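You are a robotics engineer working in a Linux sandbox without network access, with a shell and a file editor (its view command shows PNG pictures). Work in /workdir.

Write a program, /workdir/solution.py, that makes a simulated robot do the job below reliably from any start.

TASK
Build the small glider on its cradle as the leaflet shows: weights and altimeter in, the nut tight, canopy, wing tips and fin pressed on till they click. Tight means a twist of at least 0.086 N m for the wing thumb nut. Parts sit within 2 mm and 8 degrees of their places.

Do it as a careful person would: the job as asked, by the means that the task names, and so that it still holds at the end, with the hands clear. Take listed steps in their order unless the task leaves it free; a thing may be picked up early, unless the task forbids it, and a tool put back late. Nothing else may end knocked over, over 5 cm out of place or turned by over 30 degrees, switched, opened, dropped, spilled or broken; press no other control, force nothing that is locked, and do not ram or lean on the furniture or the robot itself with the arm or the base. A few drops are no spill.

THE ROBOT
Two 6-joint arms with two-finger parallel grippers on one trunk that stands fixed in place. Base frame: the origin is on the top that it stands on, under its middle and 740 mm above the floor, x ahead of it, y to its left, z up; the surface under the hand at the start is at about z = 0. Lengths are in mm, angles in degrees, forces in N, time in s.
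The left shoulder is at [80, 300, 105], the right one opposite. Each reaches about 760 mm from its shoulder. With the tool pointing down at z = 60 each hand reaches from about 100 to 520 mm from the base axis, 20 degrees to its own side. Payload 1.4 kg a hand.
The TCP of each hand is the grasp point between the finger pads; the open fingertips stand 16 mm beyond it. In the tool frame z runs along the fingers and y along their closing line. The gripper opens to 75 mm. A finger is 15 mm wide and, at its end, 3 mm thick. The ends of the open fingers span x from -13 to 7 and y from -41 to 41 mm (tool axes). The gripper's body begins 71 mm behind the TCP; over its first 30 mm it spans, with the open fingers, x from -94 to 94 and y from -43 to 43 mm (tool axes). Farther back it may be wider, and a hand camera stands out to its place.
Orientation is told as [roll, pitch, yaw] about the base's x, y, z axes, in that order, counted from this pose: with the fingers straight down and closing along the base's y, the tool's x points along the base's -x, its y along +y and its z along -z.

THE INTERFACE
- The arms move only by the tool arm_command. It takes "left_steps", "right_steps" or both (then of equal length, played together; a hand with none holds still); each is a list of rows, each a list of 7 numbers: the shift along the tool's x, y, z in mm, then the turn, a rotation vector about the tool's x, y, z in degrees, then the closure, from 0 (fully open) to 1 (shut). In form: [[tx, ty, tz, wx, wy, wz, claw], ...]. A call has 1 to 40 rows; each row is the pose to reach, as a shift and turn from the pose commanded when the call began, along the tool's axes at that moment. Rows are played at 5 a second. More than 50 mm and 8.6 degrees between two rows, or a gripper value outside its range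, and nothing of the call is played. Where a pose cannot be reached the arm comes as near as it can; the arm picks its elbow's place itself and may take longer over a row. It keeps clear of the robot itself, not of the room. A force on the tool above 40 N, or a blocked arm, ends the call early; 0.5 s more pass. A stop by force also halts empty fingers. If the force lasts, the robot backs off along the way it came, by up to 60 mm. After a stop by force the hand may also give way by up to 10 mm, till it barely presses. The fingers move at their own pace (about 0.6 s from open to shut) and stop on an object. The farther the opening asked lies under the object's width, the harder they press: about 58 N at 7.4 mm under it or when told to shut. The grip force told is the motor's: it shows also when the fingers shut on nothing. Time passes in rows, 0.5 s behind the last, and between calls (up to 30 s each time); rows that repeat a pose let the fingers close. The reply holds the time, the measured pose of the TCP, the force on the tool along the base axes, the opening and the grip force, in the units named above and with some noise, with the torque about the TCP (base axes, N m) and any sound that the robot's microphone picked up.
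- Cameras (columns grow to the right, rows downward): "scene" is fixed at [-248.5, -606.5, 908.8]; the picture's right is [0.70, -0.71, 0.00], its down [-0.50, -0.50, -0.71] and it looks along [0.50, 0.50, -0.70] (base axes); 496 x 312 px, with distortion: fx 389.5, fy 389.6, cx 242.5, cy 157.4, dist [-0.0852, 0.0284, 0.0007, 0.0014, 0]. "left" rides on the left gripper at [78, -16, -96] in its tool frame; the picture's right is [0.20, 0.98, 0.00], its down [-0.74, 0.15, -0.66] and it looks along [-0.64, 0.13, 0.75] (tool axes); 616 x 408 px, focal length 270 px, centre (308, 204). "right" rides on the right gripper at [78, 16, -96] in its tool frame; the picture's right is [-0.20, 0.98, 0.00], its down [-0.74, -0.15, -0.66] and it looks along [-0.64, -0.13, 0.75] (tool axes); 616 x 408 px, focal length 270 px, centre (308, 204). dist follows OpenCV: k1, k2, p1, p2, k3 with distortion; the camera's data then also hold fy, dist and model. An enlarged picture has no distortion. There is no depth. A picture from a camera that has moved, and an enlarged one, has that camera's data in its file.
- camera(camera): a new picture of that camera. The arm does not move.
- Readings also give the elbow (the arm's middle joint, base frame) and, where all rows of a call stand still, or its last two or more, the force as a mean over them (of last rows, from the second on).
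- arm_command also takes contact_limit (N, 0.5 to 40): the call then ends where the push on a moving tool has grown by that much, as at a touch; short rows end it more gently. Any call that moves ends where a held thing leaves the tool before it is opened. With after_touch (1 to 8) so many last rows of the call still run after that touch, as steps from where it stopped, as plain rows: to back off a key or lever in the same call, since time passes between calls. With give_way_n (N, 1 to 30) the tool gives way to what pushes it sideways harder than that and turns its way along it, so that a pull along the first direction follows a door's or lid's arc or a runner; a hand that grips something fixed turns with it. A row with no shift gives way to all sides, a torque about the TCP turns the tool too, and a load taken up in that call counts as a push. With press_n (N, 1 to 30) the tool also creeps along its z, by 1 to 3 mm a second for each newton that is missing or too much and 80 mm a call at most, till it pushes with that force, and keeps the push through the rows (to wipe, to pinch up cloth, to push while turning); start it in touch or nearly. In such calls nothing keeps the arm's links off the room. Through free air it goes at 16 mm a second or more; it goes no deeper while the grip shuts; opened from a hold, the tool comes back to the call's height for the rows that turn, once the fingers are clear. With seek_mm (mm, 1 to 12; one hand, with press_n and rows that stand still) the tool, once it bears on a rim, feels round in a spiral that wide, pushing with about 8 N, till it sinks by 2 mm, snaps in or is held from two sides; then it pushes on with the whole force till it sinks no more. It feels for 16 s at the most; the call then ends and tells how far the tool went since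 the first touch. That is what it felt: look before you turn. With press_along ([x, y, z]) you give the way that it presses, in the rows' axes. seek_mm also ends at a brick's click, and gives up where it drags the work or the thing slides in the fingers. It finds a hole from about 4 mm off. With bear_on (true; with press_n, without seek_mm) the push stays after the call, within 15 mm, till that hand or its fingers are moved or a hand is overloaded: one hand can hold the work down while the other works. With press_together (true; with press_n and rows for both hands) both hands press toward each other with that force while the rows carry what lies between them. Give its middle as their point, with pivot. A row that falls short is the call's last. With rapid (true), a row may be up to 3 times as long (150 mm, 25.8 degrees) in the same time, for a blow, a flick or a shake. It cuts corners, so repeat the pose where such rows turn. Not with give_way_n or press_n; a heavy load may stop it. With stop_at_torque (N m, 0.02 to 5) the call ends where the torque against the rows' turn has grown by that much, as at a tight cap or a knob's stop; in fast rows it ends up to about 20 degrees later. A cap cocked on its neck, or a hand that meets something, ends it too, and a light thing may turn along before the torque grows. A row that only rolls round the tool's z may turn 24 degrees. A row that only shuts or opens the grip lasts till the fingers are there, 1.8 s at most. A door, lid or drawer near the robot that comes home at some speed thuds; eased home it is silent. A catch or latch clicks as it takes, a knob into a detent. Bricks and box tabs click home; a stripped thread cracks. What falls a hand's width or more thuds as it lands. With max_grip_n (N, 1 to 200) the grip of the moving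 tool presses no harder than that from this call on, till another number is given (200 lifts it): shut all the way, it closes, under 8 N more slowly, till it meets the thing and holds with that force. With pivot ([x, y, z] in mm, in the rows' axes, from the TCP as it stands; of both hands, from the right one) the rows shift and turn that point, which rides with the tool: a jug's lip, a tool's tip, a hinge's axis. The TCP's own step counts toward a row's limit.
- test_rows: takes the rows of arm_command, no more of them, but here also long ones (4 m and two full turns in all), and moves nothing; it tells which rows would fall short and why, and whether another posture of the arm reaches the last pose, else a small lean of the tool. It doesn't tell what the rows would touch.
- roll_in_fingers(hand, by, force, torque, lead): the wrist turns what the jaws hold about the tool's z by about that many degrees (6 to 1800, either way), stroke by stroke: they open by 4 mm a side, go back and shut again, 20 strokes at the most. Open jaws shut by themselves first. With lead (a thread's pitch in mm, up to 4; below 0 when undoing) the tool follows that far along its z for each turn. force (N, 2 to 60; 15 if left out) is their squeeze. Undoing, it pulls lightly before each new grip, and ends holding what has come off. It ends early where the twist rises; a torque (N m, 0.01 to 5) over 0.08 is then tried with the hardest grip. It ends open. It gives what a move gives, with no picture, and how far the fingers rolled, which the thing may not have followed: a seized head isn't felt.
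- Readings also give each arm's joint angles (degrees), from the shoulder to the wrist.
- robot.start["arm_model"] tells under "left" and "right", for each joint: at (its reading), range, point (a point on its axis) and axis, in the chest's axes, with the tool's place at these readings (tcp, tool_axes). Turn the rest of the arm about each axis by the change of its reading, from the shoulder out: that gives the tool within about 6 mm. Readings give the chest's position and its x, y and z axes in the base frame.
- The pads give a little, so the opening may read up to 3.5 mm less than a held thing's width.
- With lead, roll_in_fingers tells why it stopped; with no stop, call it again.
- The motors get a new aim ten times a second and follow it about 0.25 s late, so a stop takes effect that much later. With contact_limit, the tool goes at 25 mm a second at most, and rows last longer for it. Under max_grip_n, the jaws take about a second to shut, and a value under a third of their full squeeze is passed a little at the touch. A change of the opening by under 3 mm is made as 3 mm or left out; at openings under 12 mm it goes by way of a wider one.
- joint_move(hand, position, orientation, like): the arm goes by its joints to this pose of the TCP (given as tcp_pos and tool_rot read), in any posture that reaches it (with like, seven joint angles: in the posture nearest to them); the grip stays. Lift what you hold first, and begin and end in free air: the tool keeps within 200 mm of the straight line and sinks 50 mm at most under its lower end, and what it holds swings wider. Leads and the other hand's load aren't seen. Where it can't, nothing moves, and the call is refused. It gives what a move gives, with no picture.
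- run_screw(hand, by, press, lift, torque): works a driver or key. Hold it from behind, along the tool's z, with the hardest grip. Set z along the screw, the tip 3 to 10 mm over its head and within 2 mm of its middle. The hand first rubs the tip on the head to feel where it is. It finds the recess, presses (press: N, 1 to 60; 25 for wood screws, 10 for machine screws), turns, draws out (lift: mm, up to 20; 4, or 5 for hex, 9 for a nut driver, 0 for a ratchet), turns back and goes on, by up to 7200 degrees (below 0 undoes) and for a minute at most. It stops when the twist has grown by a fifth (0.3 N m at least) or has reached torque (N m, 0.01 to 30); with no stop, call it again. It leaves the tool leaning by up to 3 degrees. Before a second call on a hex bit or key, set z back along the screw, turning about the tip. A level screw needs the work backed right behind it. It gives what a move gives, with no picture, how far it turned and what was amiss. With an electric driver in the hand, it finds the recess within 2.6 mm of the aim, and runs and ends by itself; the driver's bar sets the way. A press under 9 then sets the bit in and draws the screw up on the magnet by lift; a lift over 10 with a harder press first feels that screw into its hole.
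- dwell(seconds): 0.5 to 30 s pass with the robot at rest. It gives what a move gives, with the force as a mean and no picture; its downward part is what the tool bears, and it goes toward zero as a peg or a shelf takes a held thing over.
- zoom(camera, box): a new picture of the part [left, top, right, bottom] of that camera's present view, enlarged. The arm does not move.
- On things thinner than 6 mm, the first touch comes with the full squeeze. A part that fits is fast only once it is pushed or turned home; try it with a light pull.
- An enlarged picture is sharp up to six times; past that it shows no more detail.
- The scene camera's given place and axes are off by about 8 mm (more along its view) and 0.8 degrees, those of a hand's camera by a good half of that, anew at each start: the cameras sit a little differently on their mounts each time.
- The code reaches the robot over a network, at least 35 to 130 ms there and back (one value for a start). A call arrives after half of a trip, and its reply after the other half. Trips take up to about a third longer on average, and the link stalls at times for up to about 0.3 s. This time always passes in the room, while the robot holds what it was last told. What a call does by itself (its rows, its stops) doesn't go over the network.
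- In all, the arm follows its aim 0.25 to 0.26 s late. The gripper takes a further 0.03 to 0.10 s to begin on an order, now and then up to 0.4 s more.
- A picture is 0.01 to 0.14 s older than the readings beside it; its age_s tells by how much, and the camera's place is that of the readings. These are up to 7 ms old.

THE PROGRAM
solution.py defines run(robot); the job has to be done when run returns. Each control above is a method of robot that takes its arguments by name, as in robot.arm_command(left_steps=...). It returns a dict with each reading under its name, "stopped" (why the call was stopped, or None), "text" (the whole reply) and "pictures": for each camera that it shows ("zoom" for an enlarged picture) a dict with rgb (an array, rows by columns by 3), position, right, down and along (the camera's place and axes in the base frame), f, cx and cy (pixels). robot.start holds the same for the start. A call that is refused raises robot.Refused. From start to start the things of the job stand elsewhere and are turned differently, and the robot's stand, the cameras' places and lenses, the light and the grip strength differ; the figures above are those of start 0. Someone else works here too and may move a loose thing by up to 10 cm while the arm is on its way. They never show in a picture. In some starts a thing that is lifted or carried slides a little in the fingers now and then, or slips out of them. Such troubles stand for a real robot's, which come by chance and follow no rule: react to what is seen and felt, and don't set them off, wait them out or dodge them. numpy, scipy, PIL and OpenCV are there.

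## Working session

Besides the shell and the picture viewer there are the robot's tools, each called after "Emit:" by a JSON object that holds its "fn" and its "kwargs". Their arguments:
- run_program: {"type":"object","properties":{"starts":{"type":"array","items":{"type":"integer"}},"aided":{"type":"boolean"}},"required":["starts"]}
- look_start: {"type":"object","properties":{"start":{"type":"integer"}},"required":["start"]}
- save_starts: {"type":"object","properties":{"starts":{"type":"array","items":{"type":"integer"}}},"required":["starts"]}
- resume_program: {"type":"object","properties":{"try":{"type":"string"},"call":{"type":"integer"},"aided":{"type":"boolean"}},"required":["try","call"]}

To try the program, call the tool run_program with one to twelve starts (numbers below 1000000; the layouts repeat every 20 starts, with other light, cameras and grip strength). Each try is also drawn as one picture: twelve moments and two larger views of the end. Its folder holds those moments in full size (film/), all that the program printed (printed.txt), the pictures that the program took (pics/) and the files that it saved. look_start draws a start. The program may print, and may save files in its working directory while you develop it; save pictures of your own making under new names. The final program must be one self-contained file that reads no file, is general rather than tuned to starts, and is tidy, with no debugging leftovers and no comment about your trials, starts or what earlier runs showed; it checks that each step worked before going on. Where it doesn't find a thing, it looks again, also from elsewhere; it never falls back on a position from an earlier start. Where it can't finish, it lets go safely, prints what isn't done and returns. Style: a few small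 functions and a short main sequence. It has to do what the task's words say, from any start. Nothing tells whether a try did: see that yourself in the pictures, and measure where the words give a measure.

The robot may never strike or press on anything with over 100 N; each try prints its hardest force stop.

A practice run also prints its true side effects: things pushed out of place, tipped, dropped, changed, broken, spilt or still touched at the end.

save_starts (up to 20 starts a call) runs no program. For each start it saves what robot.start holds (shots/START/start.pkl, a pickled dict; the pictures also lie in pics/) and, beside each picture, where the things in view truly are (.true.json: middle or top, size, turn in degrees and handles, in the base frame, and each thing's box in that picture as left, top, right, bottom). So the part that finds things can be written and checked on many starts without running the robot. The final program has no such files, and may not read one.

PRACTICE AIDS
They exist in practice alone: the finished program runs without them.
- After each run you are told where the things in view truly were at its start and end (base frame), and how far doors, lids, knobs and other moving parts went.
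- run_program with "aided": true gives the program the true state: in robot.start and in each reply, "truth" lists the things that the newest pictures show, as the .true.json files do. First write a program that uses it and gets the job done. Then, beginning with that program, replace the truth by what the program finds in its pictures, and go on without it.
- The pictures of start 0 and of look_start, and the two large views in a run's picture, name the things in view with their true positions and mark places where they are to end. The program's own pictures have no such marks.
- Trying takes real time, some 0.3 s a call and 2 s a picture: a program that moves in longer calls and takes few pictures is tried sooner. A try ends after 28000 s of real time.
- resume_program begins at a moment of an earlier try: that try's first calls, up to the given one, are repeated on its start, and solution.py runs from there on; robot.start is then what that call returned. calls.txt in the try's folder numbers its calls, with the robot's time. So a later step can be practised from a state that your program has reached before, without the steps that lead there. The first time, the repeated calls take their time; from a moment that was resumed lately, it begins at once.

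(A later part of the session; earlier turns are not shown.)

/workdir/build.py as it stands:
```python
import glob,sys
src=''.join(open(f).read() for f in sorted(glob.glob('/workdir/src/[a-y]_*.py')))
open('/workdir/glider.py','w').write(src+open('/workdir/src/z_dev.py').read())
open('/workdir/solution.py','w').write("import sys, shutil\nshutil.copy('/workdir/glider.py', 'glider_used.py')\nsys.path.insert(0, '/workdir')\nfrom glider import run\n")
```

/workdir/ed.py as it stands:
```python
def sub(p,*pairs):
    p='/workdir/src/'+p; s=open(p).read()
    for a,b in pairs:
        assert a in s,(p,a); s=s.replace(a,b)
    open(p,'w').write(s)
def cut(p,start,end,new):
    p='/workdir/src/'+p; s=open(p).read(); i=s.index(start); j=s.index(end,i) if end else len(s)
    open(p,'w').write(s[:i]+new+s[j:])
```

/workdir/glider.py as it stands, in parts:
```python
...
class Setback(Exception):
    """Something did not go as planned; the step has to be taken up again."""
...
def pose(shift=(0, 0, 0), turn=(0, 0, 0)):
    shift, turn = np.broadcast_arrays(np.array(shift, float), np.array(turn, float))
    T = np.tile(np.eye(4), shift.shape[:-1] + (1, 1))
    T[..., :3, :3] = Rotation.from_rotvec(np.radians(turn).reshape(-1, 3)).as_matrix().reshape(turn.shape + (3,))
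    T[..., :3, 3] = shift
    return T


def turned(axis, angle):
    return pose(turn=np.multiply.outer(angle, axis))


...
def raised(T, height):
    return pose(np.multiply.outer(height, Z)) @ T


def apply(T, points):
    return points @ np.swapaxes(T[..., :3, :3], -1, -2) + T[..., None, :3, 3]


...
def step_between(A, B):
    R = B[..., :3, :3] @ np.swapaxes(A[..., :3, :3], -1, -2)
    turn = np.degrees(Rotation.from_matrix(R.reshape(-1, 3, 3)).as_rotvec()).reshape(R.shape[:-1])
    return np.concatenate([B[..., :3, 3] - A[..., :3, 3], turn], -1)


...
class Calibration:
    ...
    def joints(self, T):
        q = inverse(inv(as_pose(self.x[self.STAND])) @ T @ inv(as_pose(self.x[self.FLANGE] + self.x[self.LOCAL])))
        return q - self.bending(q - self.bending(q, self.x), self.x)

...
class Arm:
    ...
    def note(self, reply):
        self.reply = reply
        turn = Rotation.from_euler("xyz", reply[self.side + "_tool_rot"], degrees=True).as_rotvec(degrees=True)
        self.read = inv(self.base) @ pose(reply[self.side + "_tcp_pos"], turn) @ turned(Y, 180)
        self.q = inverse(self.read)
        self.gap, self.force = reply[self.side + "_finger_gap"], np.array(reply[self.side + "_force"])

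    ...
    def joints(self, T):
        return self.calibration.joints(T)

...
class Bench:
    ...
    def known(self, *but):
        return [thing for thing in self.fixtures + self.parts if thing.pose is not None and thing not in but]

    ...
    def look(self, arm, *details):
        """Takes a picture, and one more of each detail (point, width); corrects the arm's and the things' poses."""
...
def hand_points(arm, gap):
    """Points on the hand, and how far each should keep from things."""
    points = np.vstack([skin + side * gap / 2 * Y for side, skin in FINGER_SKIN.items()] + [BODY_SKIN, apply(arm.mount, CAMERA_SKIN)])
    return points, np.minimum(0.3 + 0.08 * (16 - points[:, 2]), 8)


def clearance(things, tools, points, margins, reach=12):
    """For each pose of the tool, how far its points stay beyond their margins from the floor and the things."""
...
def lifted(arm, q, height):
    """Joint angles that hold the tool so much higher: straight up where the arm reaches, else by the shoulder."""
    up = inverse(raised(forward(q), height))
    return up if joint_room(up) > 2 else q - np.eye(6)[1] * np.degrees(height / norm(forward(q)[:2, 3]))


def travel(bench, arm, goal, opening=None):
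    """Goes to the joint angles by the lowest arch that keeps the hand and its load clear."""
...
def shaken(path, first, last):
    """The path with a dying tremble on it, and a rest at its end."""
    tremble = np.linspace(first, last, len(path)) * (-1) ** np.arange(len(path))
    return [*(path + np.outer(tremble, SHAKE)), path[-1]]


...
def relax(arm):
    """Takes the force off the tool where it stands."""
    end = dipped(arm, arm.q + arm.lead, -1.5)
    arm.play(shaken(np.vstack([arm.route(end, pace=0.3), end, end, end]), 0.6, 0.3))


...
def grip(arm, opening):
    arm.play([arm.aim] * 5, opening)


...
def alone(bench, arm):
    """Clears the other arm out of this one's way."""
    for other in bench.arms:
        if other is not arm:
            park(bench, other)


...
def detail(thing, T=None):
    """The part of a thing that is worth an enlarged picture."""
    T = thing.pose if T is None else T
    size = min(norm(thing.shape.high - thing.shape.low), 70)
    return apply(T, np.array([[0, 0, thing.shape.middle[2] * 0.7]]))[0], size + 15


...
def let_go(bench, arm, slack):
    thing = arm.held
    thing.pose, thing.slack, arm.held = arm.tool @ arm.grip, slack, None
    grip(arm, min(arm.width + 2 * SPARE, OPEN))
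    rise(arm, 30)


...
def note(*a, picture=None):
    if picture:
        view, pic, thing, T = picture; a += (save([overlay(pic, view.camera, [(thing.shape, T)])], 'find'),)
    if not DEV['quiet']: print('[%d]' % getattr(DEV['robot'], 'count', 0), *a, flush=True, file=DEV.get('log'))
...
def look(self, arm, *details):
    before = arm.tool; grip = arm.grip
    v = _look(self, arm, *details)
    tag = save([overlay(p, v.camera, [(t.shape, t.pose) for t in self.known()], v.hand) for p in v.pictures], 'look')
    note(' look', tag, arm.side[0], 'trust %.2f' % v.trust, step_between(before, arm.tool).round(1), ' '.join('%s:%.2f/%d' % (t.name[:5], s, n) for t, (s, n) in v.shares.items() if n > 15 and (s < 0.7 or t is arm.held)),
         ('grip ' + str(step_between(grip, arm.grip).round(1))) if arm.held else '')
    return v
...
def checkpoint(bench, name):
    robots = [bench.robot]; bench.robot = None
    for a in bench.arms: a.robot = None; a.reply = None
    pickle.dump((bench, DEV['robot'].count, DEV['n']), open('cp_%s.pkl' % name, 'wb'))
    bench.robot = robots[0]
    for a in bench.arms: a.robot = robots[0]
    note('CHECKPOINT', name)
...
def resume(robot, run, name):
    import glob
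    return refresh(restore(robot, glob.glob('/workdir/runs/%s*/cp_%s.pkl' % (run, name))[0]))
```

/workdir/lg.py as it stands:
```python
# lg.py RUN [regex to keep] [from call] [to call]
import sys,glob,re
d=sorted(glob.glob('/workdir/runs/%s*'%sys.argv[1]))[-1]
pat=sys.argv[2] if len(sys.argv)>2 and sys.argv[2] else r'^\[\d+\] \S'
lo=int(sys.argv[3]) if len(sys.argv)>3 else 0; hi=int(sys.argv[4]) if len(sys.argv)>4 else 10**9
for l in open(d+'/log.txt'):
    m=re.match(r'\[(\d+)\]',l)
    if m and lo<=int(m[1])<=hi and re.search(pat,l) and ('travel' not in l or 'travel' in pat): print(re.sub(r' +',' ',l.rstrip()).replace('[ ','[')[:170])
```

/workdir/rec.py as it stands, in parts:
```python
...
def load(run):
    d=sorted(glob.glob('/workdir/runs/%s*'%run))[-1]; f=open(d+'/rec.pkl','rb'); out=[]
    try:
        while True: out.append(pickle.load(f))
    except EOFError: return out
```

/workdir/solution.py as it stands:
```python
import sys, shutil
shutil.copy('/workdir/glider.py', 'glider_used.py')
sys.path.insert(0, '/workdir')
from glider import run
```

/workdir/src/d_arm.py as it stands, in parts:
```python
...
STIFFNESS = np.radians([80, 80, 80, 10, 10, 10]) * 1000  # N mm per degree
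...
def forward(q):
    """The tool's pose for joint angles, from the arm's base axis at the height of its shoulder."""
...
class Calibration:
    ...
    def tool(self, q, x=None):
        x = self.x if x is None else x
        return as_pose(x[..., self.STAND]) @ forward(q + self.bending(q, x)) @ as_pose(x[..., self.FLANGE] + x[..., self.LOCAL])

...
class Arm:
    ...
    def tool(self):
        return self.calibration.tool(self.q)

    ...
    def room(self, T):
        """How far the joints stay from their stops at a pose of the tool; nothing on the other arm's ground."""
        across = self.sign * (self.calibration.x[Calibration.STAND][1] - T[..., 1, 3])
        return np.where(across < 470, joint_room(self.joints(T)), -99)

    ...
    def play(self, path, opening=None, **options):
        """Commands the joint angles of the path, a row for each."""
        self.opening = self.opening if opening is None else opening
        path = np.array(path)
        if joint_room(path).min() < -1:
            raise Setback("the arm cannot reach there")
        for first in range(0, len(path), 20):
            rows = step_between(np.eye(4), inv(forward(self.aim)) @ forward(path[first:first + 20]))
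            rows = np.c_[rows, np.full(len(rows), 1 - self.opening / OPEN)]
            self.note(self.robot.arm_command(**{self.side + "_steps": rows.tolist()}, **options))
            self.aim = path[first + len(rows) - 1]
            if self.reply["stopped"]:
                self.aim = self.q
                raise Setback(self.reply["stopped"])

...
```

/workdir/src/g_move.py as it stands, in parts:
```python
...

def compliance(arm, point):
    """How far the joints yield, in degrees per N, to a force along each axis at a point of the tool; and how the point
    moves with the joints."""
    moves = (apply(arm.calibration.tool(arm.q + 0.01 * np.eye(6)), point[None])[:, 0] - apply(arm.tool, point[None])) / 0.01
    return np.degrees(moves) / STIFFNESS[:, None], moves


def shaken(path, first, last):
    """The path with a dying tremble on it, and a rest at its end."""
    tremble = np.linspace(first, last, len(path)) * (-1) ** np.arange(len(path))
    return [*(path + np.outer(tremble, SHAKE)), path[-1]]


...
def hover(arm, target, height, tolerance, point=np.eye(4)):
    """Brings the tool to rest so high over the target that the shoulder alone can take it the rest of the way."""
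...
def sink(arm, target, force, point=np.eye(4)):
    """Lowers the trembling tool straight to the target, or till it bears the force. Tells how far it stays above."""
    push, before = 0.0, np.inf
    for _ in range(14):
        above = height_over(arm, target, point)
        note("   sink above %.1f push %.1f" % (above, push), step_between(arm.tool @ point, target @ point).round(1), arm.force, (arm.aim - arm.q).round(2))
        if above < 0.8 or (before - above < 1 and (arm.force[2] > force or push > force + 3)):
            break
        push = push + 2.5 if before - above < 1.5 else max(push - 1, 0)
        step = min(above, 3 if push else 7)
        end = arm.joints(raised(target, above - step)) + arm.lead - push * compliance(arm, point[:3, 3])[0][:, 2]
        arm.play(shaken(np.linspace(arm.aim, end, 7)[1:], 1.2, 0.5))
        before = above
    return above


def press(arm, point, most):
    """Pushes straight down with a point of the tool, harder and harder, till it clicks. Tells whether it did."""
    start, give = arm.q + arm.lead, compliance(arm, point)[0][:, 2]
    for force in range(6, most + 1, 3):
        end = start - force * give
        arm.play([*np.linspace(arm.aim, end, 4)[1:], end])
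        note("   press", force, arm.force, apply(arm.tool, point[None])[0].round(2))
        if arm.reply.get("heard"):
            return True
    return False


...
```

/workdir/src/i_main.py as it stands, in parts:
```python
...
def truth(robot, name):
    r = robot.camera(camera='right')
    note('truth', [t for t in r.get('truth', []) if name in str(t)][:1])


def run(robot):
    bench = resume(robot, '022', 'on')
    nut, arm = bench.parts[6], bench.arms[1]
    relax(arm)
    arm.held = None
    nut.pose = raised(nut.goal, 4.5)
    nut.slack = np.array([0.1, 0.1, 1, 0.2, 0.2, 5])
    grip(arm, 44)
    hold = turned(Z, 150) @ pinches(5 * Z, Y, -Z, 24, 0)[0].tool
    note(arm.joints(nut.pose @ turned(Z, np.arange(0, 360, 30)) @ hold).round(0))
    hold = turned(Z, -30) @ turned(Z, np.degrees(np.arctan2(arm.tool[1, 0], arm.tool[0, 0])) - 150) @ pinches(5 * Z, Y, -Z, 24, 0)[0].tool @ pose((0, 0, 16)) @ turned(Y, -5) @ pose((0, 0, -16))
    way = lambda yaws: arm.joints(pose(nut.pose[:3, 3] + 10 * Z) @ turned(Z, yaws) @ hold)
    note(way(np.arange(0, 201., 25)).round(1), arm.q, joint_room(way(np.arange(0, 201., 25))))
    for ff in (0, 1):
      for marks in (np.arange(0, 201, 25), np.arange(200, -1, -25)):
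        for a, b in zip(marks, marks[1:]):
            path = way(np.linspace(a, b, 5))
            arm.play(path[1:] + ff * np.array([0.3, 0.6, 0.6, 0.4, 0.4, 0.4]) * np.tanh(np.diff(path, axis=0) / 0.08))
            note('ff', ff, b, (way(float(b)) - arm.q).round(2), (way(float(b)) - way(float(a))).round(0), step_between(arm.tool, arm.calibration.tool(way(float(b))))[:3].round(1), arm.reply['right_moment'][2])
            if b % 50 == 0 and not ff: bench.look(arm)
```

```bash
cd /workdir; sed -n 13,24p runs/024*/log.txt;  python lg.py 024 'ff|look'
```

```text
[352] [[ 38.5  16.8  85.4  76.2  92.3 108.5]
 [ 38.1  19.2  82.2  75.   92.2  83. ]
 [ 38.7  21.7  78.8  74.1  91.4  58.5]
 [ 39.9  23.8  75.9  73.8  90.   34.8]
 [ 41.7  25.1  73.9  73.8  88.2  11.6]
 [ 43.6  25.4  73.5  74.2  86.4 -11.4]
 [ 45.5  24.7  74.6  74.8  84.8 -34.5]
 [ 46.9  23.   77.   75.5  83.7 -58. ]
 [ 47.8  20.6  80.2  76.5  83.3 -82.3]] [ 33.5   15.03  91.95  69.67  83.7  103.49] [ 9.54 13.02 13.86 14.22 14.17 13.81 13.24 12.46 11.51]
```

```bash
cd /workdir; cat > e.py <<'E'
from ed import *
sub('d_arm.py',("""            raise Setback("the arm cannot reach there")
""","""            raise Setback("the arm cannot reach there")
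        starts = np.vstack([self.aim, path[:-1]])
        steps = step_between(forward(starts), forward(path))
        counts = np.maximum(norm(steps[:, :3], axis=1) / 47, norm(steps[:, 3:], axis=1) / 8.2).astype(int) + 1
        path = np.vstack([np.linspace(a, b, count + 1)[1:] for a, b, count in zip(starts, path, counts)])
"""))
sub('i_main.py',("    for ff in (0, 1):","    arm.play([lifted(arm, arm.aim, 12), way(0.)])\n    for ff in (0, 1):"))
E
python e.py; python build.py
```

```text
(no output)
```

Emit:
{"fn": "resume_program", "kwargs": {"try": "runs/022_start0", "call": 350}}

```text
start 0: the program ran to its end; ended at 566 s after 43 calls; force stops 0; side effects: none; picture: runs/025_start0/film.png
truly, at the start (base frame, mm): brass nose weight middle [149.0, -9.0, 13.0], turned 120.0 degrees; brass nose weight middle [352.0, 239.0, 22.0], turned 31.0 degrees; altimeter middle [297.0, 216.0, 22.0], turned 158.0 degrees; yellow wing middle [443.0, -315.0, 29.0], turned -90.0 degrees; black wing washer middle [228.0, -160.0, 22.0], turned -90.0 degrees; tailplane middle [423.0, 170.0, 25.0], turned -90.0 degrees; teal canopy middle [225.0, 24.0, 20.0], turned 65.0 degrees; wing thumb nut middle [347.0, -355.0, 16.0], turned 64.0 degrees; green wing tip middle [298.0, 322.0, 38.0], turned -90.0 degrees; red wing tip middle [298.0, -437.0, 38.0], turned -90.0 degrees; orange fin middle [231.0, -320.0, 53.0], turned -90.0 degrees; small glider leaflet middle [589.0, 265.0, 142.0], turned -90.0 degrees; white fuselage middle [363.0, -50.0, 65.0], turned -90.0 degrees; glider rigging board middle [423.0, -20.0, 37.0], turned -90.0 degrees; orange t-shirt middle [522.0, -640.0, 35.0], its own corners (two of the hem, then the upper outer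 ends) [[441.0, -635.0, 2.0], [517.0, -617.0, 1.0], [538.0, -738.0, 1.0], [461.0, -567.0, 3.0]], the middle of its top edge [614.0, -693.0, 2.0], 17% lying open; red terry cloth middle [277.0, -647.0, 20.0], its own corners [[267.0, -621.0, 3.0], [381.0, -622.0, 3.0], [390.0, -650.0, 3.0], [195.0, -580.0, 3.0]], 26% lying open
truly, at the end (base frame, mm): yellow wing middle [324.0, -50.0, 80.0], turned -89.0 degrees; black wing washer middle [329.0, -50.0, 84.0], turned -149.0 degrees; tailplane middle [423.0, 170.0, 25.0], turned -90.0 degrees; teal canopy middle [250.0, -50.0, 63.0], turned -90.0 degrees; wing thumb nut middle [329.0, -50.0, 98.0], turned 20.0 degrees; green wing tip middle [298.0, 322.0, 38.0], turned -90.0 degrees; red wing tip middle [298.0, -437.0, 38.0], turned -90.0 degrees; orange fin middle [230.0, -320.0, 53.0], turned -90.0 degrees; white fuselage middle [363.0, -50.0, 65.0], turned -90.0 degrees; glider rigging board middle [423.0, -20.0, 37.0], turned -90.0 degrees; small glider leaflet middle [589.0, 265.0, 142.0], turned -90.0 degrees
real 45 s, cpu 2 s
```

```bash
cd /workdir; python lg.py 025 'ff|look'
```

```text
[354] ff 0 25 [-0.06 0.88 -1.06 -0.09 0.19 -0.34] [-0. 2. -3. -1. -0. -25.] [4.3 2.2 -0.7] -0.05
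[355] ff 0 50 [0.2 0.69 -0.83 -0.03 -0.31 -0.73] [1. 2. -3. -1. -1. -25.] [1.2 3.4 -0.4] 0.0
[356] look #76 r trust 0.95 [1.5 -1.6 -0.4 -0.2 -0.1 -0.4]
[357] ff 0 75 [0.03 0.89 -0.76 -0.16 -0.68 -0.5 ] [1. 2. -3. -0. -1. -24.] [1.6 3.8 -2. ] -0.05
[358] ff 0 100 [0.18 0.84 -0.8 0.18 -0.52 -0.51] [2. 1. -2. 0. -2. -23.] [0.4 3.3 -1.7] 0.0
[359] look #77 r trust 0.92 [-0.9 -1. -0.1 -0.1 0.1 0.1]
[360] ff 0 125 [0.09 0.42 -0.02 0.31 -0.66 -0.72] [2. 0. -0. 0. -2. -23.] [-2. 0.7 -2.3] -0.04
[361] ff 0 150 [0.14 -0.42 0.8 0.16 -0.52 -0.6 ] [2. -1. 1. 1. -2. -23.] [-3.9 -1.2 -0.8] 0.01
[362] look #78 r trust 0.91 [-0.1 -1.1 0. -0.1 0.1 -0. ]
[363] ff 0 175 [0.1 -0.52 -0.07 0.58 -0.63 -0.62] [1. -2. 2. 1. -1. -24.] [-2.9 0.1 3.2] -0.03
[364] ff 0 200 [0.14 -0.64 0.22 0.55 -0.43 -0.53] [1. -2. 3. 1. -0. -24.] [-3.5 -0.8 2.6] 0.0
[365] look #79 r trust 0.91 [0. -0.4 -0.4 -0.1 0.1 0.1]
[366] ff 0 175 [-0.3 0.74 -0.79 -0.04 -0.1 0.33] [-1. 2. -3. -1. 0. 24.] [3.2 1.4 -1.1] 0.04
[367] ff 0 150 [-0.4 0.75 -0.7 -0.43 0.37 0.25] [-1. 2. -3. -1. 1. 24.] [5.6 1. -1.7] 0.01
[368] look #80 r trust 0.92 [-1.7 2.3 0.7 0.2 0. 0.4]
[369] ff 0 125 [-0.33 0.85 -0.74 -0.27 0.56 0.4 ] [-2. 1. -1. -1. 2. 23.] [5.3 0.5 -2.2] 0.03
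[370] ff 0 100 [-0.24 0.16 0.14 -0.04 0.59 0.46] [-2. -0. 1. -0. 2. 23.] [1.8 -2.2 -1.6] 0.05
[371] look #81 r trust 0.92 [-1.2 -0.5 -0.5 -0.1 -0. 0.1]
[372] ff 0 75 [-0.38 -0.87 0.36 -0.04 0.5 0.21] [-2. -1. 2. -0. 2. 23.] [1.4 -3.6 3.5] 0.01
[373] ff 0 50 [-0.29 -0.46 -0.09 0.24 0.42 0.31] [-1. -2. 3. 0. 1. 24.] [1.5 -2.5 3. ] 0.01
[374] look #82 r trust 0.93 [-0.7 -0.6 0. 0.1 0.1 -0.2]
[375] ff 0 25 [-0.27 -0.77 0.42 0.07 0.56 0.3 ] [-1. -2. 3. 1. 1. 25.] [0.6 -3.7 2.4] 0.03
[376] ff 0 0 [-0.11 -0.7 0.24 0.38 0.19 0.18] [0. -2. 3. 1. 0. 25.] [-1.3 -2.7 2.9] 0.03
[377] look #83 r trust 0.92 [0.1 -1. 0.1 -0.1 0. -0.1]
[378] ff 1 25 [-0.11 -0.03 -0. -0.06 0. 0. ] [-0. 2. -3. -1. -0. -25.] [0.7 -0.4 0.2] -0.04
[379] ff 1 50 [-0.04 0.3 -0.34 0.23 -0.18 -0.08] [1. 2. -3. -1. -1. -25.] [0.2 0.5 -0.2] -0.07
[380] ff 1 75 [-0.02 0.16 -0.14 -0.1 -0.06 -0.29] [1. 2. -3. -0. -1. -24.] [0.8 0.5 -0.4] -0.02
[381] ff 1 100 [0.04 -0.1 0.27 -0.05 0.01 -0.07] [2. 1. -2. 0. -2. -23.] [-0.8 -0.5 -0.5] -0.03
[382] ff 1 125 [-0.03 0.16 0.09 0.12 -0.16 -0.13] [2. 0. -1. 0. -2. -23.] [-0.7 -0.4 -1.2] -0.02
[383] ff 1 150 [-0.05 -0.05 -0.42 0.15 0.14 -0.03] [2. -1. 1. 1. -2. -23.] [1.2 0.2 2.1] -0.04
[384] ff 1 175 [-0.01 -0.28 -0.05 -0.11 0. -0.05] [1. -2. 2. 1. -1. -24.] [0.5 0.4 1.9] -0.02
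[385] ff 1 200 [-0.06 -0.04 -0.44 0.34 -0.2 -0.08] [1. -2. 3. 1. -0. -24.] [0.1 0.4 2.1] -0.03
[386] ff 1 175 [-0.02 -0.12 0.19 0.25 -0.11 -0.15] [-1. 2. -3. -1. 0. 24.] [-1.3 -1.2 -0. ] 0.02
[387] ff 1 150 [-0.05 0.17 -0.18 0.46 -0.08 -0.18] [-1. 2. -2. -1. 1. 24.] [-0.6 -0.9 -0.1] 0.03
[388] ff 1 125 [-0.11 0.22 -0.1 0.12 -0.07 -0.01] [-2. 1. -1. -1. 2. 23.] [0.3 -0.4 -0.9] 0.02
[389] ff 1 100 [-0.19 0.05 -0.46 0.25 0.04 -0.3 ] [-2. -0. 1. -0. 2. 23.] [1.6 -0.6 1.6] 0.03
[390] ff 1 75 [-0.13 0.2 -0.74 0.21 -0.26 -0.41] [-2. -1. 2. -0. 2. 23.] [1.7 1. 2. ] 0.02
[391] ff 1 50 [0.16 0.09 -0.5 0.17 0.16 0.08] [-1. -2. 3. 0. 1. 24.] [0.6 1.3 1.5] 0.04
[392] ff 1 25 [-0.32 -0.02 -0.36 0.09 -0.03 -0.21] [-1. -2. 3. 1. 1. 25.] [2. -0.8 1.7] 0.0
[393] ff 1 0 [-0.22 -0.04 -0.52 0.04 0.05 -0.23] [0. -2. 3. 1. 0. 25.] [2.4 0.1 2.6] 0.03
```

```bash
cd /workdir; cat > e.py <<'E'
from ed import *
cut('i_main.py','def run(robot)',None,'''def run(robot):
    import copy
    bench = resume(robot, '022', 'on')
    nut, arm = bench.parts[6], bench.arms[1]
    relax(arm)
    arm.held = None
    nut.pose = raised(nut.goal, 4.5)
    nut.slack = np.array([0.1, 0.1, 1, 0.2, 0.2, 5])
    grip(arm, 60)
    home = arm.joints(pose(nut.pose[:3, 3] + 65 * Z) @ turned(Z, 0) @ turned(Y, 180) @ turned(Y, -15))
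    note(home)
    arm.play([lifted(arm, arm.aim, 20), lifted(arm, arm.aim, 40), home, home, home])
    bench.look(arm, detail(nut))
    cal = copy.deepcopy(arm.calibration)
    random = np.random.default_rng(1)
    data = []
    for k in range(44):
        goal = home + random.uniform(-1.5, 1.5, 6) * (1 if k < 28 else 0.3)
        before = arm.q
        if k < 28: arm.play([goal] * 4)
        else: arm.play(shaken(np.array([goal] * (8 + k % 2)), 1.3, 0.3))
        v = bench.look(arm, detail(nut))
        data.append((before, arm.aim, arm.q, cal.joints(v.camera @ inv(arm.mount)), arm.reply['right_joint angles'], v.camera))
    pickle.dump((data, cal), open('play.pkl', 'wb'))
''')
E
python e.py; python build.py
```

```text
(no output)
```

Emit:
{"fn": "resume_program", "kwargs": {"try": "runs/022_start0", "call": 350}}

```text
start 0: the program ran to its end; ended at 616 s after 137 calls; force stops 0; side effects: none; picture: runs/026_start0/film.png
truly, at the start (base frame, mm): brass nose weight middle [149.0, -9.0, 13.0], turned 120.0 degrees; brass nose weight middle [352.0, 239.0, 22.0], turned 31.0 degrees; altimeter middle [297.0, 216.0, 22.0], turned 158.0 degrees; yellow wing middle [443.0, -315.0, 29.0], turned -90.0 degrees; black wing washer middle [228.0, -160.0, 22.0], turned -90.0 degrees; tailplane middle [423.0, 170.0, 25.0], turned -90.0 degrees; teal canopy middle [225.0, 24.0, 20.0], turned 65.0 degrees; wing thumb nut middle [347.0, -355.0, 16.0], turned 64.0 degrees; green wing tip middle [298.0, 322.0, 38.0], turned -90.0 degrees; red wing tip middle [298.0, -437.0, 38.0], turned -90.0 degrees; orange fin middle [231.0, -320.0, 53.0], turned -90.0 degrees; small glider leaflet middle [589.0, 265.0, 142.0], turned -90.0 degrees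; white fuselage middle [363.0, -50.0, 65.0], turned -90.0 degrees; glider rigging board middle [423.0, -20.0, 37.0], turned -90.0 degrees; orange t-shirt middle [522.0, -640.0, 35.0], its own corners (two of the hem, then the upper outer ends) [[441.0, -635.0, 2.0], [517.0, -617.0, 1.0], [538.0, -738.0, 1.0], [461.0, -567.0, 3.0]], the middle of its top edge [614.0, -693.0, 2.0], 17% lying open; red terry cloth middle [277.0, -647.0, 20.0], its own corners [[267.0, -621.0, 3.0], [381.0, -622.0, 3.0], [390.0, -650.0, 3.0], [195.0, -580.0, 3.0]], 26% lying open
truly, at the end (base frame, mm): yellow wing middle [324.0, -50.0, 80.0], turned -89.0 degrees; black wing washer middle [329.0, -50.0, 84.0], turned -149.0 degrees; tailplane middle [423.0, 170.0, 25.0], turned -90.0 degrees; teal canopy middle [250.0, -50.0, 63.0], turned -90.0 degrees; wing thumb nut middle [329.0, -50.0, 98.0], turned 20.0 degrees; green wing tip middle [298.0, 322.0, 38.0], turned -90.0 degrees; red wing tip middle [298.0, -437.0, 38.0], turned -90.0 degrees; orange fin middle [230.0, -320.0, 53.0], turned -90.0 degrees; white fuselage middle [363.0, -50.0, 65.0], turned -90.0 degrees; glider rigging board middle [423.0, -20.0, 37.0], turned -90.0 degrees; small glider leaflet middle [589.0, 265.0, 142.0], turned -90.0 degrees
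real 98 s, cpu 13 s
```

```bash
cd /workdir; cat > t.py <<'E'
from glider import *
import glob
data,cal=pickle.load(open(glob.glob('runs/026*/play.pkl')[0],'rb'))
before,aim,q,true,read=[np.array([d[k] for d in data]) for k in range(5)]
e=true-q; e-=e.mean(0); lag=aim-q; mv=q-before
print('sd',e[:28].std(0),e[28:].std(0))
for j in range(6):
    print(j,'corr lag %.2f  move %.2f'%(np.corrcoef(e[:28,j],lag[:28,j])[0,1],np.corrcoef(e[:28,j],np.sign(mv[:28,j]))[0,1]), 'slope lag %.2f'%np.polyfit(lag[:28,j],e[:28,j],1)[0])
for k in range(44): print(k,' | '.join('%5.2f %5.2f %5.2f'%(mv[k,j],lag[k,j],e[k,j]) for j in (0,4,5)), e[k,1:4].round(2))
E
python t.py
```

```text
sd [0.13 0.09 0.11 0.07 0.07 0.06] [0.06 0.03 0.06 0.05 0.05 0.04]
0 corr lag -0.89  move -0.82 slope lag -0.39
1 corr lag -0.57  move -0.46 slope lag -0.07
2 corr lag 0.08  move -0.07 slope lag 0.02
3 corr lag 0.04  move -0.20 slope lag 0.01
4 corr lag -0.78  move -0.79 slope lag -0.17
5 corr lag -0.44  move -0.60 slope lag -0.09
0  0.02  0.16 -0.17 | -0.11  0.00  0.03 | -0.22 -0.37  0.08 [ 0.12 -0.25  0.13]
1  0.91  0.21 -0.19 |  0.99  0.34 -0.06 |  0.05 -0.08  0.04 [ 0.09 -0.11  0.04]
2 -0.83 -0.45  0.06 | -1.20 -0.32 -0.01 |  0.03 -0.51 -0.00 [ 0.1  -0.15  0.07]
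3 -0.22 -0.61  0.08 |  0.47  0.27 -0.12 |  1.03  0.19 -0.06 [ 0.15 -0.14  0.07]
4  1.50  0.16 -0.13 | -0.28 -0.42  0.13 |  0.04  0.11  0.03 [ 0.08 -0.16  0.13]
5 -0.60 -0.58  0.12 |  0.73  0.20 -0.13 |  0.06 -0.11  0.02 [ 0.22 -0.23  0.11]
6 -1.66 -0.35  0.16 | -0.04  0.33 -0.02 | -0.20 -0.10  0.14 [ 0.08 -0.18  0.12]
7  1.18  0.14 -0.15 | -0.02 -0.05  0.07 | -0.03 -0.36  0.09 [ 0.05 -0.1   0.05]
8 -0.70 -0.49  0.12 | -0.64 -0.37  0.05 |  0.02 -0.23  0.05 [ 0.04 -0.13  0.05]
9  0.03 -0.39  0.11 |  1.48  0.21 -0.08 | -0.72 -0.51  0.05 [ 0.08 -0.07  0.  ]
10  0.06 -0.20  0.07 | -0.04  0.12 -0.04 | -0.48 -0.60  0.08 [ 0.06 -0.03  0.05]
11 -0.05 -0.33  0.11 | -1.43 -0.51  0.10 | -0.09  0.09  0.07 [ 0.02 -0.1   0.06]
12  1.54  0.17 -0.15 |  0.64  0.43 -0.05 |  1.32  0.08 -0.02 [-0.   -0.    0.01]
13 -0.09  0.05 -0.09 |  0.23  0.49 -0.03 | -1.48 -0.56  0.03 [-0.07  0.07 -0.08]
14  0.03  0.03 -0.09 | -0.32 -0.37  0.03 | -0.06 -0.18  0.01 [ 0.05 -0.04  0.05]
15 -0.27 -0.12  0.11 | -0.31 -0.40  0.05 |  0.01  0.12 -0.01 [ 0.1  -0.1   0.12]
16 -1.55 -0.32  0.12 |  0.48  0.29 -0.02 |  0.11  0.04 -0.07 [-0.08  0.06 -0.12]
17  1.76  0.21 -0.17 | -0.04 -0.00  0.05 | -0.19 -0.48  0.02 [-0.08  0.03 -0.01]
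18  0.43  0.16 -0.17 | -0.40 -0.46  0.10 |  1.02  0.20 -0.00 [0.03 0.02 0.04]
19 -0.34 -0.39  0.07 |  0.34  0.42 -0.11 | -0.33 -0.39  0.01 [ 0.    0.06 -0.07]
20 -0.19 -0.54  0.12 | -0.09 -0.14  0.01 | -0.11 -0.54  0.03 [-0.07  0.02 -0.05]
21 -1.70 -0.27  0.14 | -0.30 -0.24  0.07 | -0.03  0.12  0.03 [ 0.04 -0.    0.02]
22  2.31  0.00 -0.18 |  0.39  0.22 -0.01 |  0.97  0.18 -0.11 [-0.11  0.11 -0.11]
23 -0.41 -0.43  0.13 | -0.54 -0.38  0.07 | -1.60 -0.58 -0.04 [ 0.03  0.03 -0.  ]
24 -0.68 -0.30  0.13 |  0.29  0.26 -0.04 | -0.31 -0.22  0.04 [-0.08  0.04 -0.03]
25  0.83  0.25 -0.15 | -0.50 -0.45  0.12 |  1.47  0.06 -0.07 [-0.06  0.15 -0.09]
26 -1.51 -0.57  0.09 |  0.14  0.21 -0.06 |  0.58  0.21 -0.09 [ 0.01  0.07 -0.04]
27  0.40  0.34 -0.12 | -0.04  0.27  0.05 |  0.14 -0.03 -0.05 [-0.17  0.16 -0.1 ]
28 -0.17 -0.13  0.08 |  0.62  0.09 -0.04 | -1.33 -0.13  0.04 [-0.07  0.04 -0.  ]
29 -0.07  0.10  0.08 |  0.47 -0.09  0.03 | -0.35  0.13 -0.02 [ 0.01 -0.04  0.05]
30  0.59 -0.16 -0.13 | -0.78 -0.16 -0.05 |  0.26 -0.11 -0.03 [-0.03  0.1  -0.04]
31  0.13 -0.07 -0.03 |  0.66 -0.11  0.01 |  0.35 -0.17  0.00 [-0.03  0.09 -0.07]
32 -0.49 -0.15 -0.02 | -0.41 -0.09 -0.08 | -0.16 -0.14 -0.09 [-0.07  0.13 -0.1 ]
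33 -0.27 -0.09 -0.07 |  0.37 -0.09  0.04 |  0.03 -0.05  0.02 [-0.04  0.05  0.02]
34  0.53  0.04 -0.08 | -0.07 -0.02 -0.01 | -0.29 -0.09 -0.06 [-0.04  0.05 -0.06]
35 -0.40 -0.27  0.03 | -0.20 -0.06 -0.09 |  0.36 -0.12 -0.06 [-0.01  0.02 -0.04]
36 -0.29 -0.02  0.04 | -0.49  0.10  0.00 |  0.33 -0.15 -0.02 [ 0.05 -0.07  0.06]
37  0.06  0.04  0.05 |  0.11  0.10 -0.07 | -1.01  0.12 -0.05 [-0.05  0.07 -0.04]
38 -0.04 -0.02 -0.02 |  0.23  0.03  0.04 |  0.94 -0.08  0.01 [-0.03  0.04  0.04]
39  0.58  0.21 -0.00 |  0.53 -0.07  0.05 | -0.82 -0.10 -0.01 [-0.07  0.13 -0.05]
40 -0.44 -0.10  0.07 | -0.57 -0.11  0.06 |  0.11  0.00 -0.04 [-0.07  0.1  -0.06]
41  0.11 -0.06 -0.06 |  0.11  0.10 -0.03 | -0.24  0.04 -0.04 [-0.1   0.19 -0.14]
42  0.06  0.01  0.04 | -0.42 -0.01  0.02 |  0.15 -0.07  0.02 [-0.03  0.03  0.01]
43 -0.15 -0.03  0.02 |  0.26 -0.01 -0.04 | -0.19  0.06  0.03 [-0.04  0.06 -0.01]
```

```bash
cd /workdir
cat > e.py <<'E'
from ed import *
sub('d_arm.py',("SHAKE = ","FRICTION = np.array([0.25, 0.7, 0.55, 0.3, 0.5, 0.4])  # by how much each joint trails its aim\nSHAKE = "))
cut('g_move.py','def compliance','def shaken','''def pushing(arm, q, point):
    """By how much the aim has to lead the joints for each N that a point of the tool is to push down with."""
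    lifts = apply(arm.calibration.tool(q[..., None, :] + 0.01 * np.eye(6)), point[None])[..., 0, 2]
    lifts = lifts - apply(arm.calibration.tool(q), point[None])[..., 2]
    return -np.degrees(lifts / 0.01) / STIFFNESS


def glide(arm, tools, force=0.0, **options):
    """Takes the tool through the poses, leading each joint by its friction, and pushes down meanwhile."""
    path = arm.joints(tools)
    path = path + arm.lead + FRICTION * np.tanh(np.gradient(path, axis=0) / 0.08) + force * pushing(arm, path, 16 * Z)
    arm.play(path, **options)


''')
sub('g_move.py',("- push * compliance(arm, point[:3, 3])[0][:, 2]","+ push * pushing(arm, arm.q, point[:3, 3])"),
 ("compliance(arm, point)[0][:, 2]","pushing(arm, arm.q, point)"),("start - force * give","start + force * give"))
cut('i_main.py','def run(robot)',None,'''def best_stroke(bench, nut):
    """The arm that can turn the nut farthest in one go, and its poses on that way, from the nut's foot."""
    yaws, options = np.arange(360, -360, -7.5), []
    for arm, lean in itertools.product(bench.arms, range(-30, 31, 5)):
        tools = turned(Z, yaws) @ pose(5 * Z, 180 * Y) @ turned(Y, lean) @ pose((0.6, 0, -16))
        usable = arm.room(nut.goal @ tools) > 6
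        usable &= clearance(bench.known(nut), nut.goal @ tools, *hand_points(arm, 40)) > 1
        ends = np.flatnonzero(~np.r_[False, usable, False])
        k = np.diff(ends).argmax()
        options.append((np.diff(ends)[k] - (lean / 10) ** 2, arm, tools[ends[k]:ends[k + 1] - 1]))
    return max(options, key=lambda option: option[0])[1:]


def tighten(bench, nut):
    arm, stroke = best_stroke(bench, nut)
    note('stroke', arm.side, len(stroke), arm.joints(nut.goal @ stroke[[0, -1]]).round(0))
    alone(bench, arm)
    axis = pose(nut.goal[:2, 3].tolist() + [0])
    travel(bench, arm, lifted(arm, arm.joints(pose(nut.pose[:3, 3]) @ stroke[0]), 25), 40)
    bench.look(arm, detail(nut))
    hover(arm, pose(nut.pose[:3, 3]) @ stroke[0], 12, 1.5)
    for k in range(16):
        bench.look(arm, detail(nut))
        level = nut.pose[2, 3] - nut.goal[2, 3]
        note('level', level, step_between(nut.goal, nut.pose), step_between(axis, nut.goal))
        hover(arm, raised(axis, nut.pose[2, 3]) @ stroke[0], 0, 1.2)
        arm.play([arm.aim] * 6, 0, max_grip_n=10)
        height = (arm.tool @ inv(stroke[0]))[2, 3]
        glide(arm, raised(axis, height) @ stroke, 7)
        note('turned', arm.gap, arm.reply[arm.side + '_finger_force'], arm.force, arm.reply[arm.side + '_moment'], (arm.aim - arm.q).round(2), step_between(raised(axis, height) @ stroke[-1], arm.tool).round(1))
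        truth(bench.robot, 'thumb')
        glide(arm, raised(axis, height) @ stroke[[-1, -1]])
        grip(arm, 40)
        glide(arm, raised(axis, nut.pose[2, 3] + 1) @ stroke[::-1])
        checkpoint(bench, 'stroke%d' % k)


def run(robot):
    bench = resume(robot, '022', 'on')
    nut, arm = bench.parts[6], bench.arms[1]
    relax(arm)
    let_go(bench, arm, np.array([0.3, 0.3, 1, 0.2, 0.2, 5]))
    nut.pose = raised(nut.goal, 4.5)
    tighten(bench, nut)
''')
E
python e.py; python build.py
```

```text
(no output)
```

Emit:
{"fn": "resume_program", "kwargs": {"try": "runs/022_start0", "call": 350, "aided": true}}

```text
start 0: the program crashed; ended at 789 s after 127 calls; force stops 0; side effects: rig nut is still touched; picture: runs/027_start0/film.png
truly, at the start (base frame, mm): brass nose weight middle [149.0, -9.0, 13.0], turned 120.0 degrees; brass nose weight middle [352.0, 239.0, 22.0], turned 31.0 degrees; altimeter middle [297.0, 216.0, 22.0], turned 158.0 degrees; yellow wing middle [443.0, -315.0, 29.0], turned -90.0 degrees; black wing washer middle [228.0, -160.0, 22.0], turned -90.0 degrees; tailplane middle [423.0, 170.0, 25.0], turned -90.0 degrees; teal canopy middle [225.0, 24.0, 20.0], turned 65.0 degrees; wing thumb nut middle [347.0, -355.0, 16.0], turned 64.0 degrees; green wing tip middle [298.0, 322.0, 38.0], turned -90.0 degrees; red wing tip middle [298.0, -437.0, 38.0], turned -90.0 degrees; orange fin middle [231.0, -320.0, 53.0], turned -90.0 degrees; small glider leaflet middle [589.0, 265.0, 142.0], turned -90.0 degrees; white fuselage middle [363.0, -50.0, 65.0], turned -90.0 degrees; glider rigging board middle [423.0, -20.0, 37.0], turned -90.0 degrees; orange t-shirt middle [522.0, -640.0, 35.0], its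 own corners (two of the hem, then the upper outer ends) [[441.0, -635.0, 2.0], [517.0, -617.0, 1.0], [538.0, -738.0, 1.0], [461.0, -567.0, 3.0]], the middle of its top edge [614.0, -693.0, 2.0], 17% lying open; red terry cloth middle [277.0, -647.0, 20.0], its own corners [[267.0, -621.0, 3.0], [381.0, -622.0, 3.0], [390.0, -650.0, 3.0], [195.0, -580.0, 3.0]], 26% lying open
truly, at the end (base frame, mm): yellow wing middle [322.0, -50.0, 80.0], turned -89.0 degrees; black wing washer middle [328.0, -50.0, 84.0], turned -149.0 degrees; tailplane middle [423.0, 170.0, 25.0], turned -90.0 degrees; teal canopy middle [249.0, -50.0, 63.0], turned -90.0 degrees; wing thumb nut middle [328.0, -50.0, 93.0], turned -4.0 degrees; green wing tip middle [298.0, 321.0, 38.0], turned -90.0 degrees; red wing tip middle [298.0, -436.0, 38.0], turned -90.0 degrees; orange fin middle [230.0, -320.0, 53.0], turned -90.0 degrees; white fuselage middle [362.0, -50.0, 65.0], turned -90.0 degrees; glider rigging board middle [423.0, -20.0, 37.0], turned -90.0 degrees; small glider leaflet middle [589.0, 265.0, 142.0], turned -90.0 degrees
real 287 s, cpu 7 s
Traceback (most recent call last):
  File "/workdir/glider.py", line 1439, in run
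    try: _run(DEV['robot'])
         ~~~~^^^^^^^^^^^^^^
  File "/workdir/glider.py", line 1393, in run
    tighten(bench, nut)
    ~~~~~~~^^^^^^^^^^^^
  File "/workdir/glider.py", line 1378, in tighten
    glide(arm, raised(axis, height) @ stroke, 7)
    ~~~~~^^^^^^^^^^^^^^^^^^^^^^^^^^^^^^^^^^^^^^^
  File "/workdir/glider.py", line 1059, in glide
    arm.play(path, **options)
    ~~~~~~~~^^^^^^^^^^^^^^^^^
  File "/workdir/glider.py", line 720, in play
    raise Setback(self.reply["stopped"])
glider.Setback: stopped in row 4 (right hand): the held thing left the tool; the commanded pose is now the measured one
```

```bash
cd /workdir; python lg.py 027 'level|truth|stroke |turned|REPLY' | sed "s/.size.: .24.0, 24.0, 13.0.,//; s/, .foot_top.*//"
```

```text
[353] stroke right 32 [[50. 17. 89. 72. 89. -107.]
[362] level 5.1476733880281955 [-0.11 -0.13 5.15 -0.27 -0.02 4.28] [0.46 -0.36 86.76 -0.2 0.1 0.12]
[367] turned 22.9 7.6 [2.4 0.8 6.3] [-0.09, 0.02, 0.02] [0. 1.19 1.44 0.74 1.77 0.26] [-0.3 -0.8 -2.4 -0.4 -0.1 0. ]
[368] truth [{'name': 'wing thumb nut', 'centre': [329.0, -50.0, 97.0],  'yaw': 150.0, 'tilt': 0
[374] level 4.743880688377189 [-0.03 -0.1 4.74 -0.41 -0.02 1.46] [0.47 -0.54 86.7 -0.05 0.1 0.14]
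[377] turned 23.0 12.2 [0.9 0.6 6.3] [-0.08, -0.08, 0.06] [0.15 0.88 1.8 0.36 2.16 0.52] [-0.5 -0.7 -2.4 -0.3 0.4 0.1]
[378] truth [{'name': 'wing thumb nut', 'centre': [329.0, -50.0, 97.0],  'yaw': -83.0, 'tilt': 0
[384] level 4.408325292415569 [0.03 -0.15 4.41 -0.45 -0.06 7.54] [0.61 -0.48 86.68 0.01 0.12 0.17]
[387] turned 23.4 8.5 [2.8 1.1 6.9] [-0.09, 0.04, 0.0] [0.01 0.92 1.6 0.53 1.8 0.44] [-0.6 -0.8 -3.3 -0.5 0.2 0.2]
[388] truth [{'name': 'wing thumb nut', 'centre': [329.0, -50.0, 96.0],  'yaw': 45.0, 'tilt': 0
[394] level 3.896924788808974 [0.11 -0.11 3.9 -0.54 -0.07 6.9 ] [0.6 -0.7 86.65 0.12 0.13 0.18]
[400] turned 23.0 11.5 [3.2 2.1 6.1] [-0.03, 0.1, 0.06] [0.12 0.56 1.35 0.62 1.66 0.51] [-0.2 -1.4 -2.4 -0.5 -0.2 0.2]
[401] truth [{'name': 'wing thumb nut', 'centre': [330.0, -50.0, 96.0],  'yaw': 176.0, 'tilt': 0
[407] level 3.5149873405621435 [0.17 -0.12 3.51 -0.55 -0.1 9.61] [0.58 -0.57 86.63 0.11 0.13 0.17]
[411] turned 23.0 6.4 [1.5 1.9 7. ] [-0.08, 0.03, 0.05] [0.03 0.59 1.38 0.47 1.67 0.16] [-0.3 -1. -2.5 -0.6 0. -0.1]
[412] truth [{'name': 'wing thumb nut', 'centre': [329.0, -50.0, 95.0],  'yaw': -58.0, 'tilt': 0
[418] level 3.1938686294000718 [0.25 -0.17 3.19 -0.54 -0.15 15.15] [0.62 -0.44 86.62 0.11 0.14 0.17]
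[422] turned 23.4 8.0 [0.4 0.8 5. ] [0.03, -0.04, 0.05] [-0.06 0.28 1.84 0.35 1.88 0.69] [-0.8 0.8 -2.6 -0.4 0.4 0.6]
[423] truth [{'name': 'wing thumb nut', 'centre': [330.0, -50.0, 95.0],  'yaw': 70.0, 'tilt': 0
[429] level 2.729949771392967 [0.27 -0.2 2.73 -0.58 -0.15 10.06] [0.51 -0.42 86.61 0.13 0.14 0.17]
[433] turned 23.4 6.4 [1.3 1.4 5.6] [-0.07, 0.03, 0.02] [0.12 0.53 1.47 0.69 1.82 0.55] [0. -0.1 -3.1 -0.3 0.1 0.4]
[434] truth [{'name': 'wing thumb nut', 'centre': [329.0, -50.0, 94.0],  'yaw': -159.0, 'tilt': 0
[440] level 2.0422950786476264 [0.11 -0.11 2.04 -0.65 -0.18 6.63] [0.61 -0.58 86.59 0.2 0.16 0.16]
[444] turned 22.9 11.7 [0.8 2.2 6.2] [-0.08, -0.02, 0.09] [-0.05 0.87 1.25 0.84 1.73 0.48] [-0.7 0.2 -1.7 -0.3 -0.1 0.4]
[445] truth [{'name': 'wing thumb nut', 'centre': [329.0, -50.0, 94.0],  'yaw': -30.0, 'tilt': 0
[451] level 1.5352347427713084 [0.27 -0.1 1.54 -0.65 -0.17 2.69] [0.49 -0.51 86.58 0.18 0.16 0.11]
[454] turned 23.2 7.8 [0.4 1.4 4.6] [-0.02, -0.11, 0.01] [0.16 0.34 1.72 0.31 1.89 0.57] [-0.3 -0.4 -2.7 -0.5 0.4 0.3]
[455] truth [{'name': 'wing thumb nut', 'centre': [330.0, -50.0, 93.0],  'yaw': 97.0, 'tilt': 0
[461] level 1.0080003891336418 [0.08 -0.13 1.01 -0.65 -0.22 6.7 ] [0.62 -0.58 86.58 0.19 0.17 0.16]
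[464] turned 20.2 6.8 [2.4 -0.4 3.9] [0.04, 0.04, 0.06] [0.45 0.24 0.98 -0.17 -0.34 0.15] [1. -9.8 -8.3 -3. 0.2 -0.4]
[465] truth [{'name': 'wing thumb nut', 'centre': [329.0, -50.0, 93.0],  'yaw': 4.0, 'tilt': 0
[471] level 1.2482216180919607 [0.35 -0.31 1.25 -0.63 -0.21 4.2 ] [0.04 -0.28 86.55 0.15 0.13 0.17]
[477] REPLY arm_command {'stopped': 'stopped in row 4 (right hand): the held thing left the tool; the commanded pose is now the measured one', 'stopped in row 4 (right ha
```

```bash
cd /workdir; grep "CHECKPOINT stroke8" runs/027*/log.txt
cat > e.py <<'E'
from ed import *
cut('i_main.py','def run(robot)',None,'''def run(robot):
    bench = resume(robot, '027', 'stroke8')
    nut, arm = bench.parts[6], bench.arms[1]
    arm, stroke = best_stroke(bench, nut)
    axis = pose(nut.goal[:2, 3].tolist() + [0])
    bench.look(arm, detail(nut))
    hover(arm, raised(axis, nut.pose[2, 3]) @ stroke[0], 0, 1.2)
    arm.play([arm.aim] * 6, 0, max_grip_n=40)
    height = (arm.tool @ inv(stroke[0]))[2, 3]
    glide(arm, raised(axis, height) @ stroke[:7], 5)
    for a in np.arange(45, 200, 5.):
        tools = raised(axis, height) @ turned(Z, -np.array([a + 2.5, a + 5])) @ stroke[0]
        glide(arm, tools, 5)
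        r = robot.camera(camera='right')
        note('turned', a + 5, [t['yaw'] for t in r['truth'] if 'thumb' in t['name']], arm.gap, arm.reply[arm.side + '_finger_force'], arm.force, arm.reply[arm.side + '_moment'], (arm.aim - arm.q).round(2)[[0, 5]], step_between(tools[-1], arm.tool).round(1))
        if arm.reply.get('heard'): break
''')
E
python e.py; python build.py
```

```text
[459] CHECKPOINT stroke8
```

Emit:
{"fn": "resume_program", "kwargs": {"try": "runs/027_start0", "call": 459, "aided": true}}

```text
start 0: the program ran to its end; ended at 787 s after 66 calls; force stops 0; side effects: rig nut is still touched; picture: runs/028_start0/film.png
truly, at the start (base frame, mm): brass nose weight middle [149.0, -9.0, 13.0], turned 120.0 degrees; brass nose weight middle [352.0, 239.0, 22.0], turned 31.0 degrees; altimeter middle [297.0, 216.0, 22.0], turned 158.0 degrees; yellow wing middle [443.0, -315.0, 29.0], turned -90.0 degrees; black wing washer middle [228.0, -160.0, 22.0], turned -90.0 degrees; tailplane middle [423.0, 170.0, 25.0], turned -90.0 degrees; teal canopy middle [225.0, 24.0, 20.0], turned 65.0 degrees; wing thumb nut middle [347.0, -355.0, 16.0], turned 64.0 degrees; green wing tip middle [298.0, 322.0, 38.0], turned -90.0 degrees; red wing tip middle [298.0, -437.0, 38.0], turned -90.0 degrees; orange fin middle [231.0, -320.0, 53.0], turned -90.0 degrees; small glider leaflet middle [589.0, 265.0, 142.0], turned -90.0 degrees; white fuselage middle [363.0, -50.0, 65.0], turned -90.0 degrees; glider rigging board middle [423.0, -20.0, 37.0], turned -90.0 degrees; orange t-shirt middle [522.0, -640.0, 35.0], its own corners (two of the hem, then the upper outer ends) [[441.0, -635.0, 2.0], [517.0, -617.0, 1.0], [538.0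, -738.0, 1.0], [461.0, -567.0, 3.0]], the middle of its top edge [614.0, -693.0, 2.0], 17% lying open; red terry cloth middle [277.0, -647.0, 20.0], its own corners [[267.0, -621.0, 3.0], [381.0, -622.0, 3.0], [390.0, -650.0, 3.0], [195.0, -580.0, 3.0]], 26% lying open
truly, at the end (base frame, mm): yellow wing middle [323.0, -50.0, 80.0], turned -89.0 degrees; black wing washer middle [329.0, -50.0, 84.0], turned -149.0 degrees; tailplane middle [423.0, 170.0, 25.0], turned -90.0 degrees; teal canopy middle [250.0, -50.0, 63.0], turned -90.0 degrees; wing thumb nut middle [329.0, -50.0, 93.0], turned -53.0 degrees; green wing tip middle [298.0, 321.0, 38.0], turned -90.0 degrees; red wing tip middle [298.0, -436.0, 38.0], turned -90.0 degrees; orange fin middle [230.0, -320.0, 53.0], turned -90.0 degrees; white fuselage middle [363.0, -50.0, 65.0], turned -90.0 degrees; glider rigging board middle [423.0, -20.0, 37.0], turned -90.0 degrees; small glider leaflet middle [589.0, 265.0, 142.0], turned -90.0 degrees
real 72 s, cpu 2 s
```

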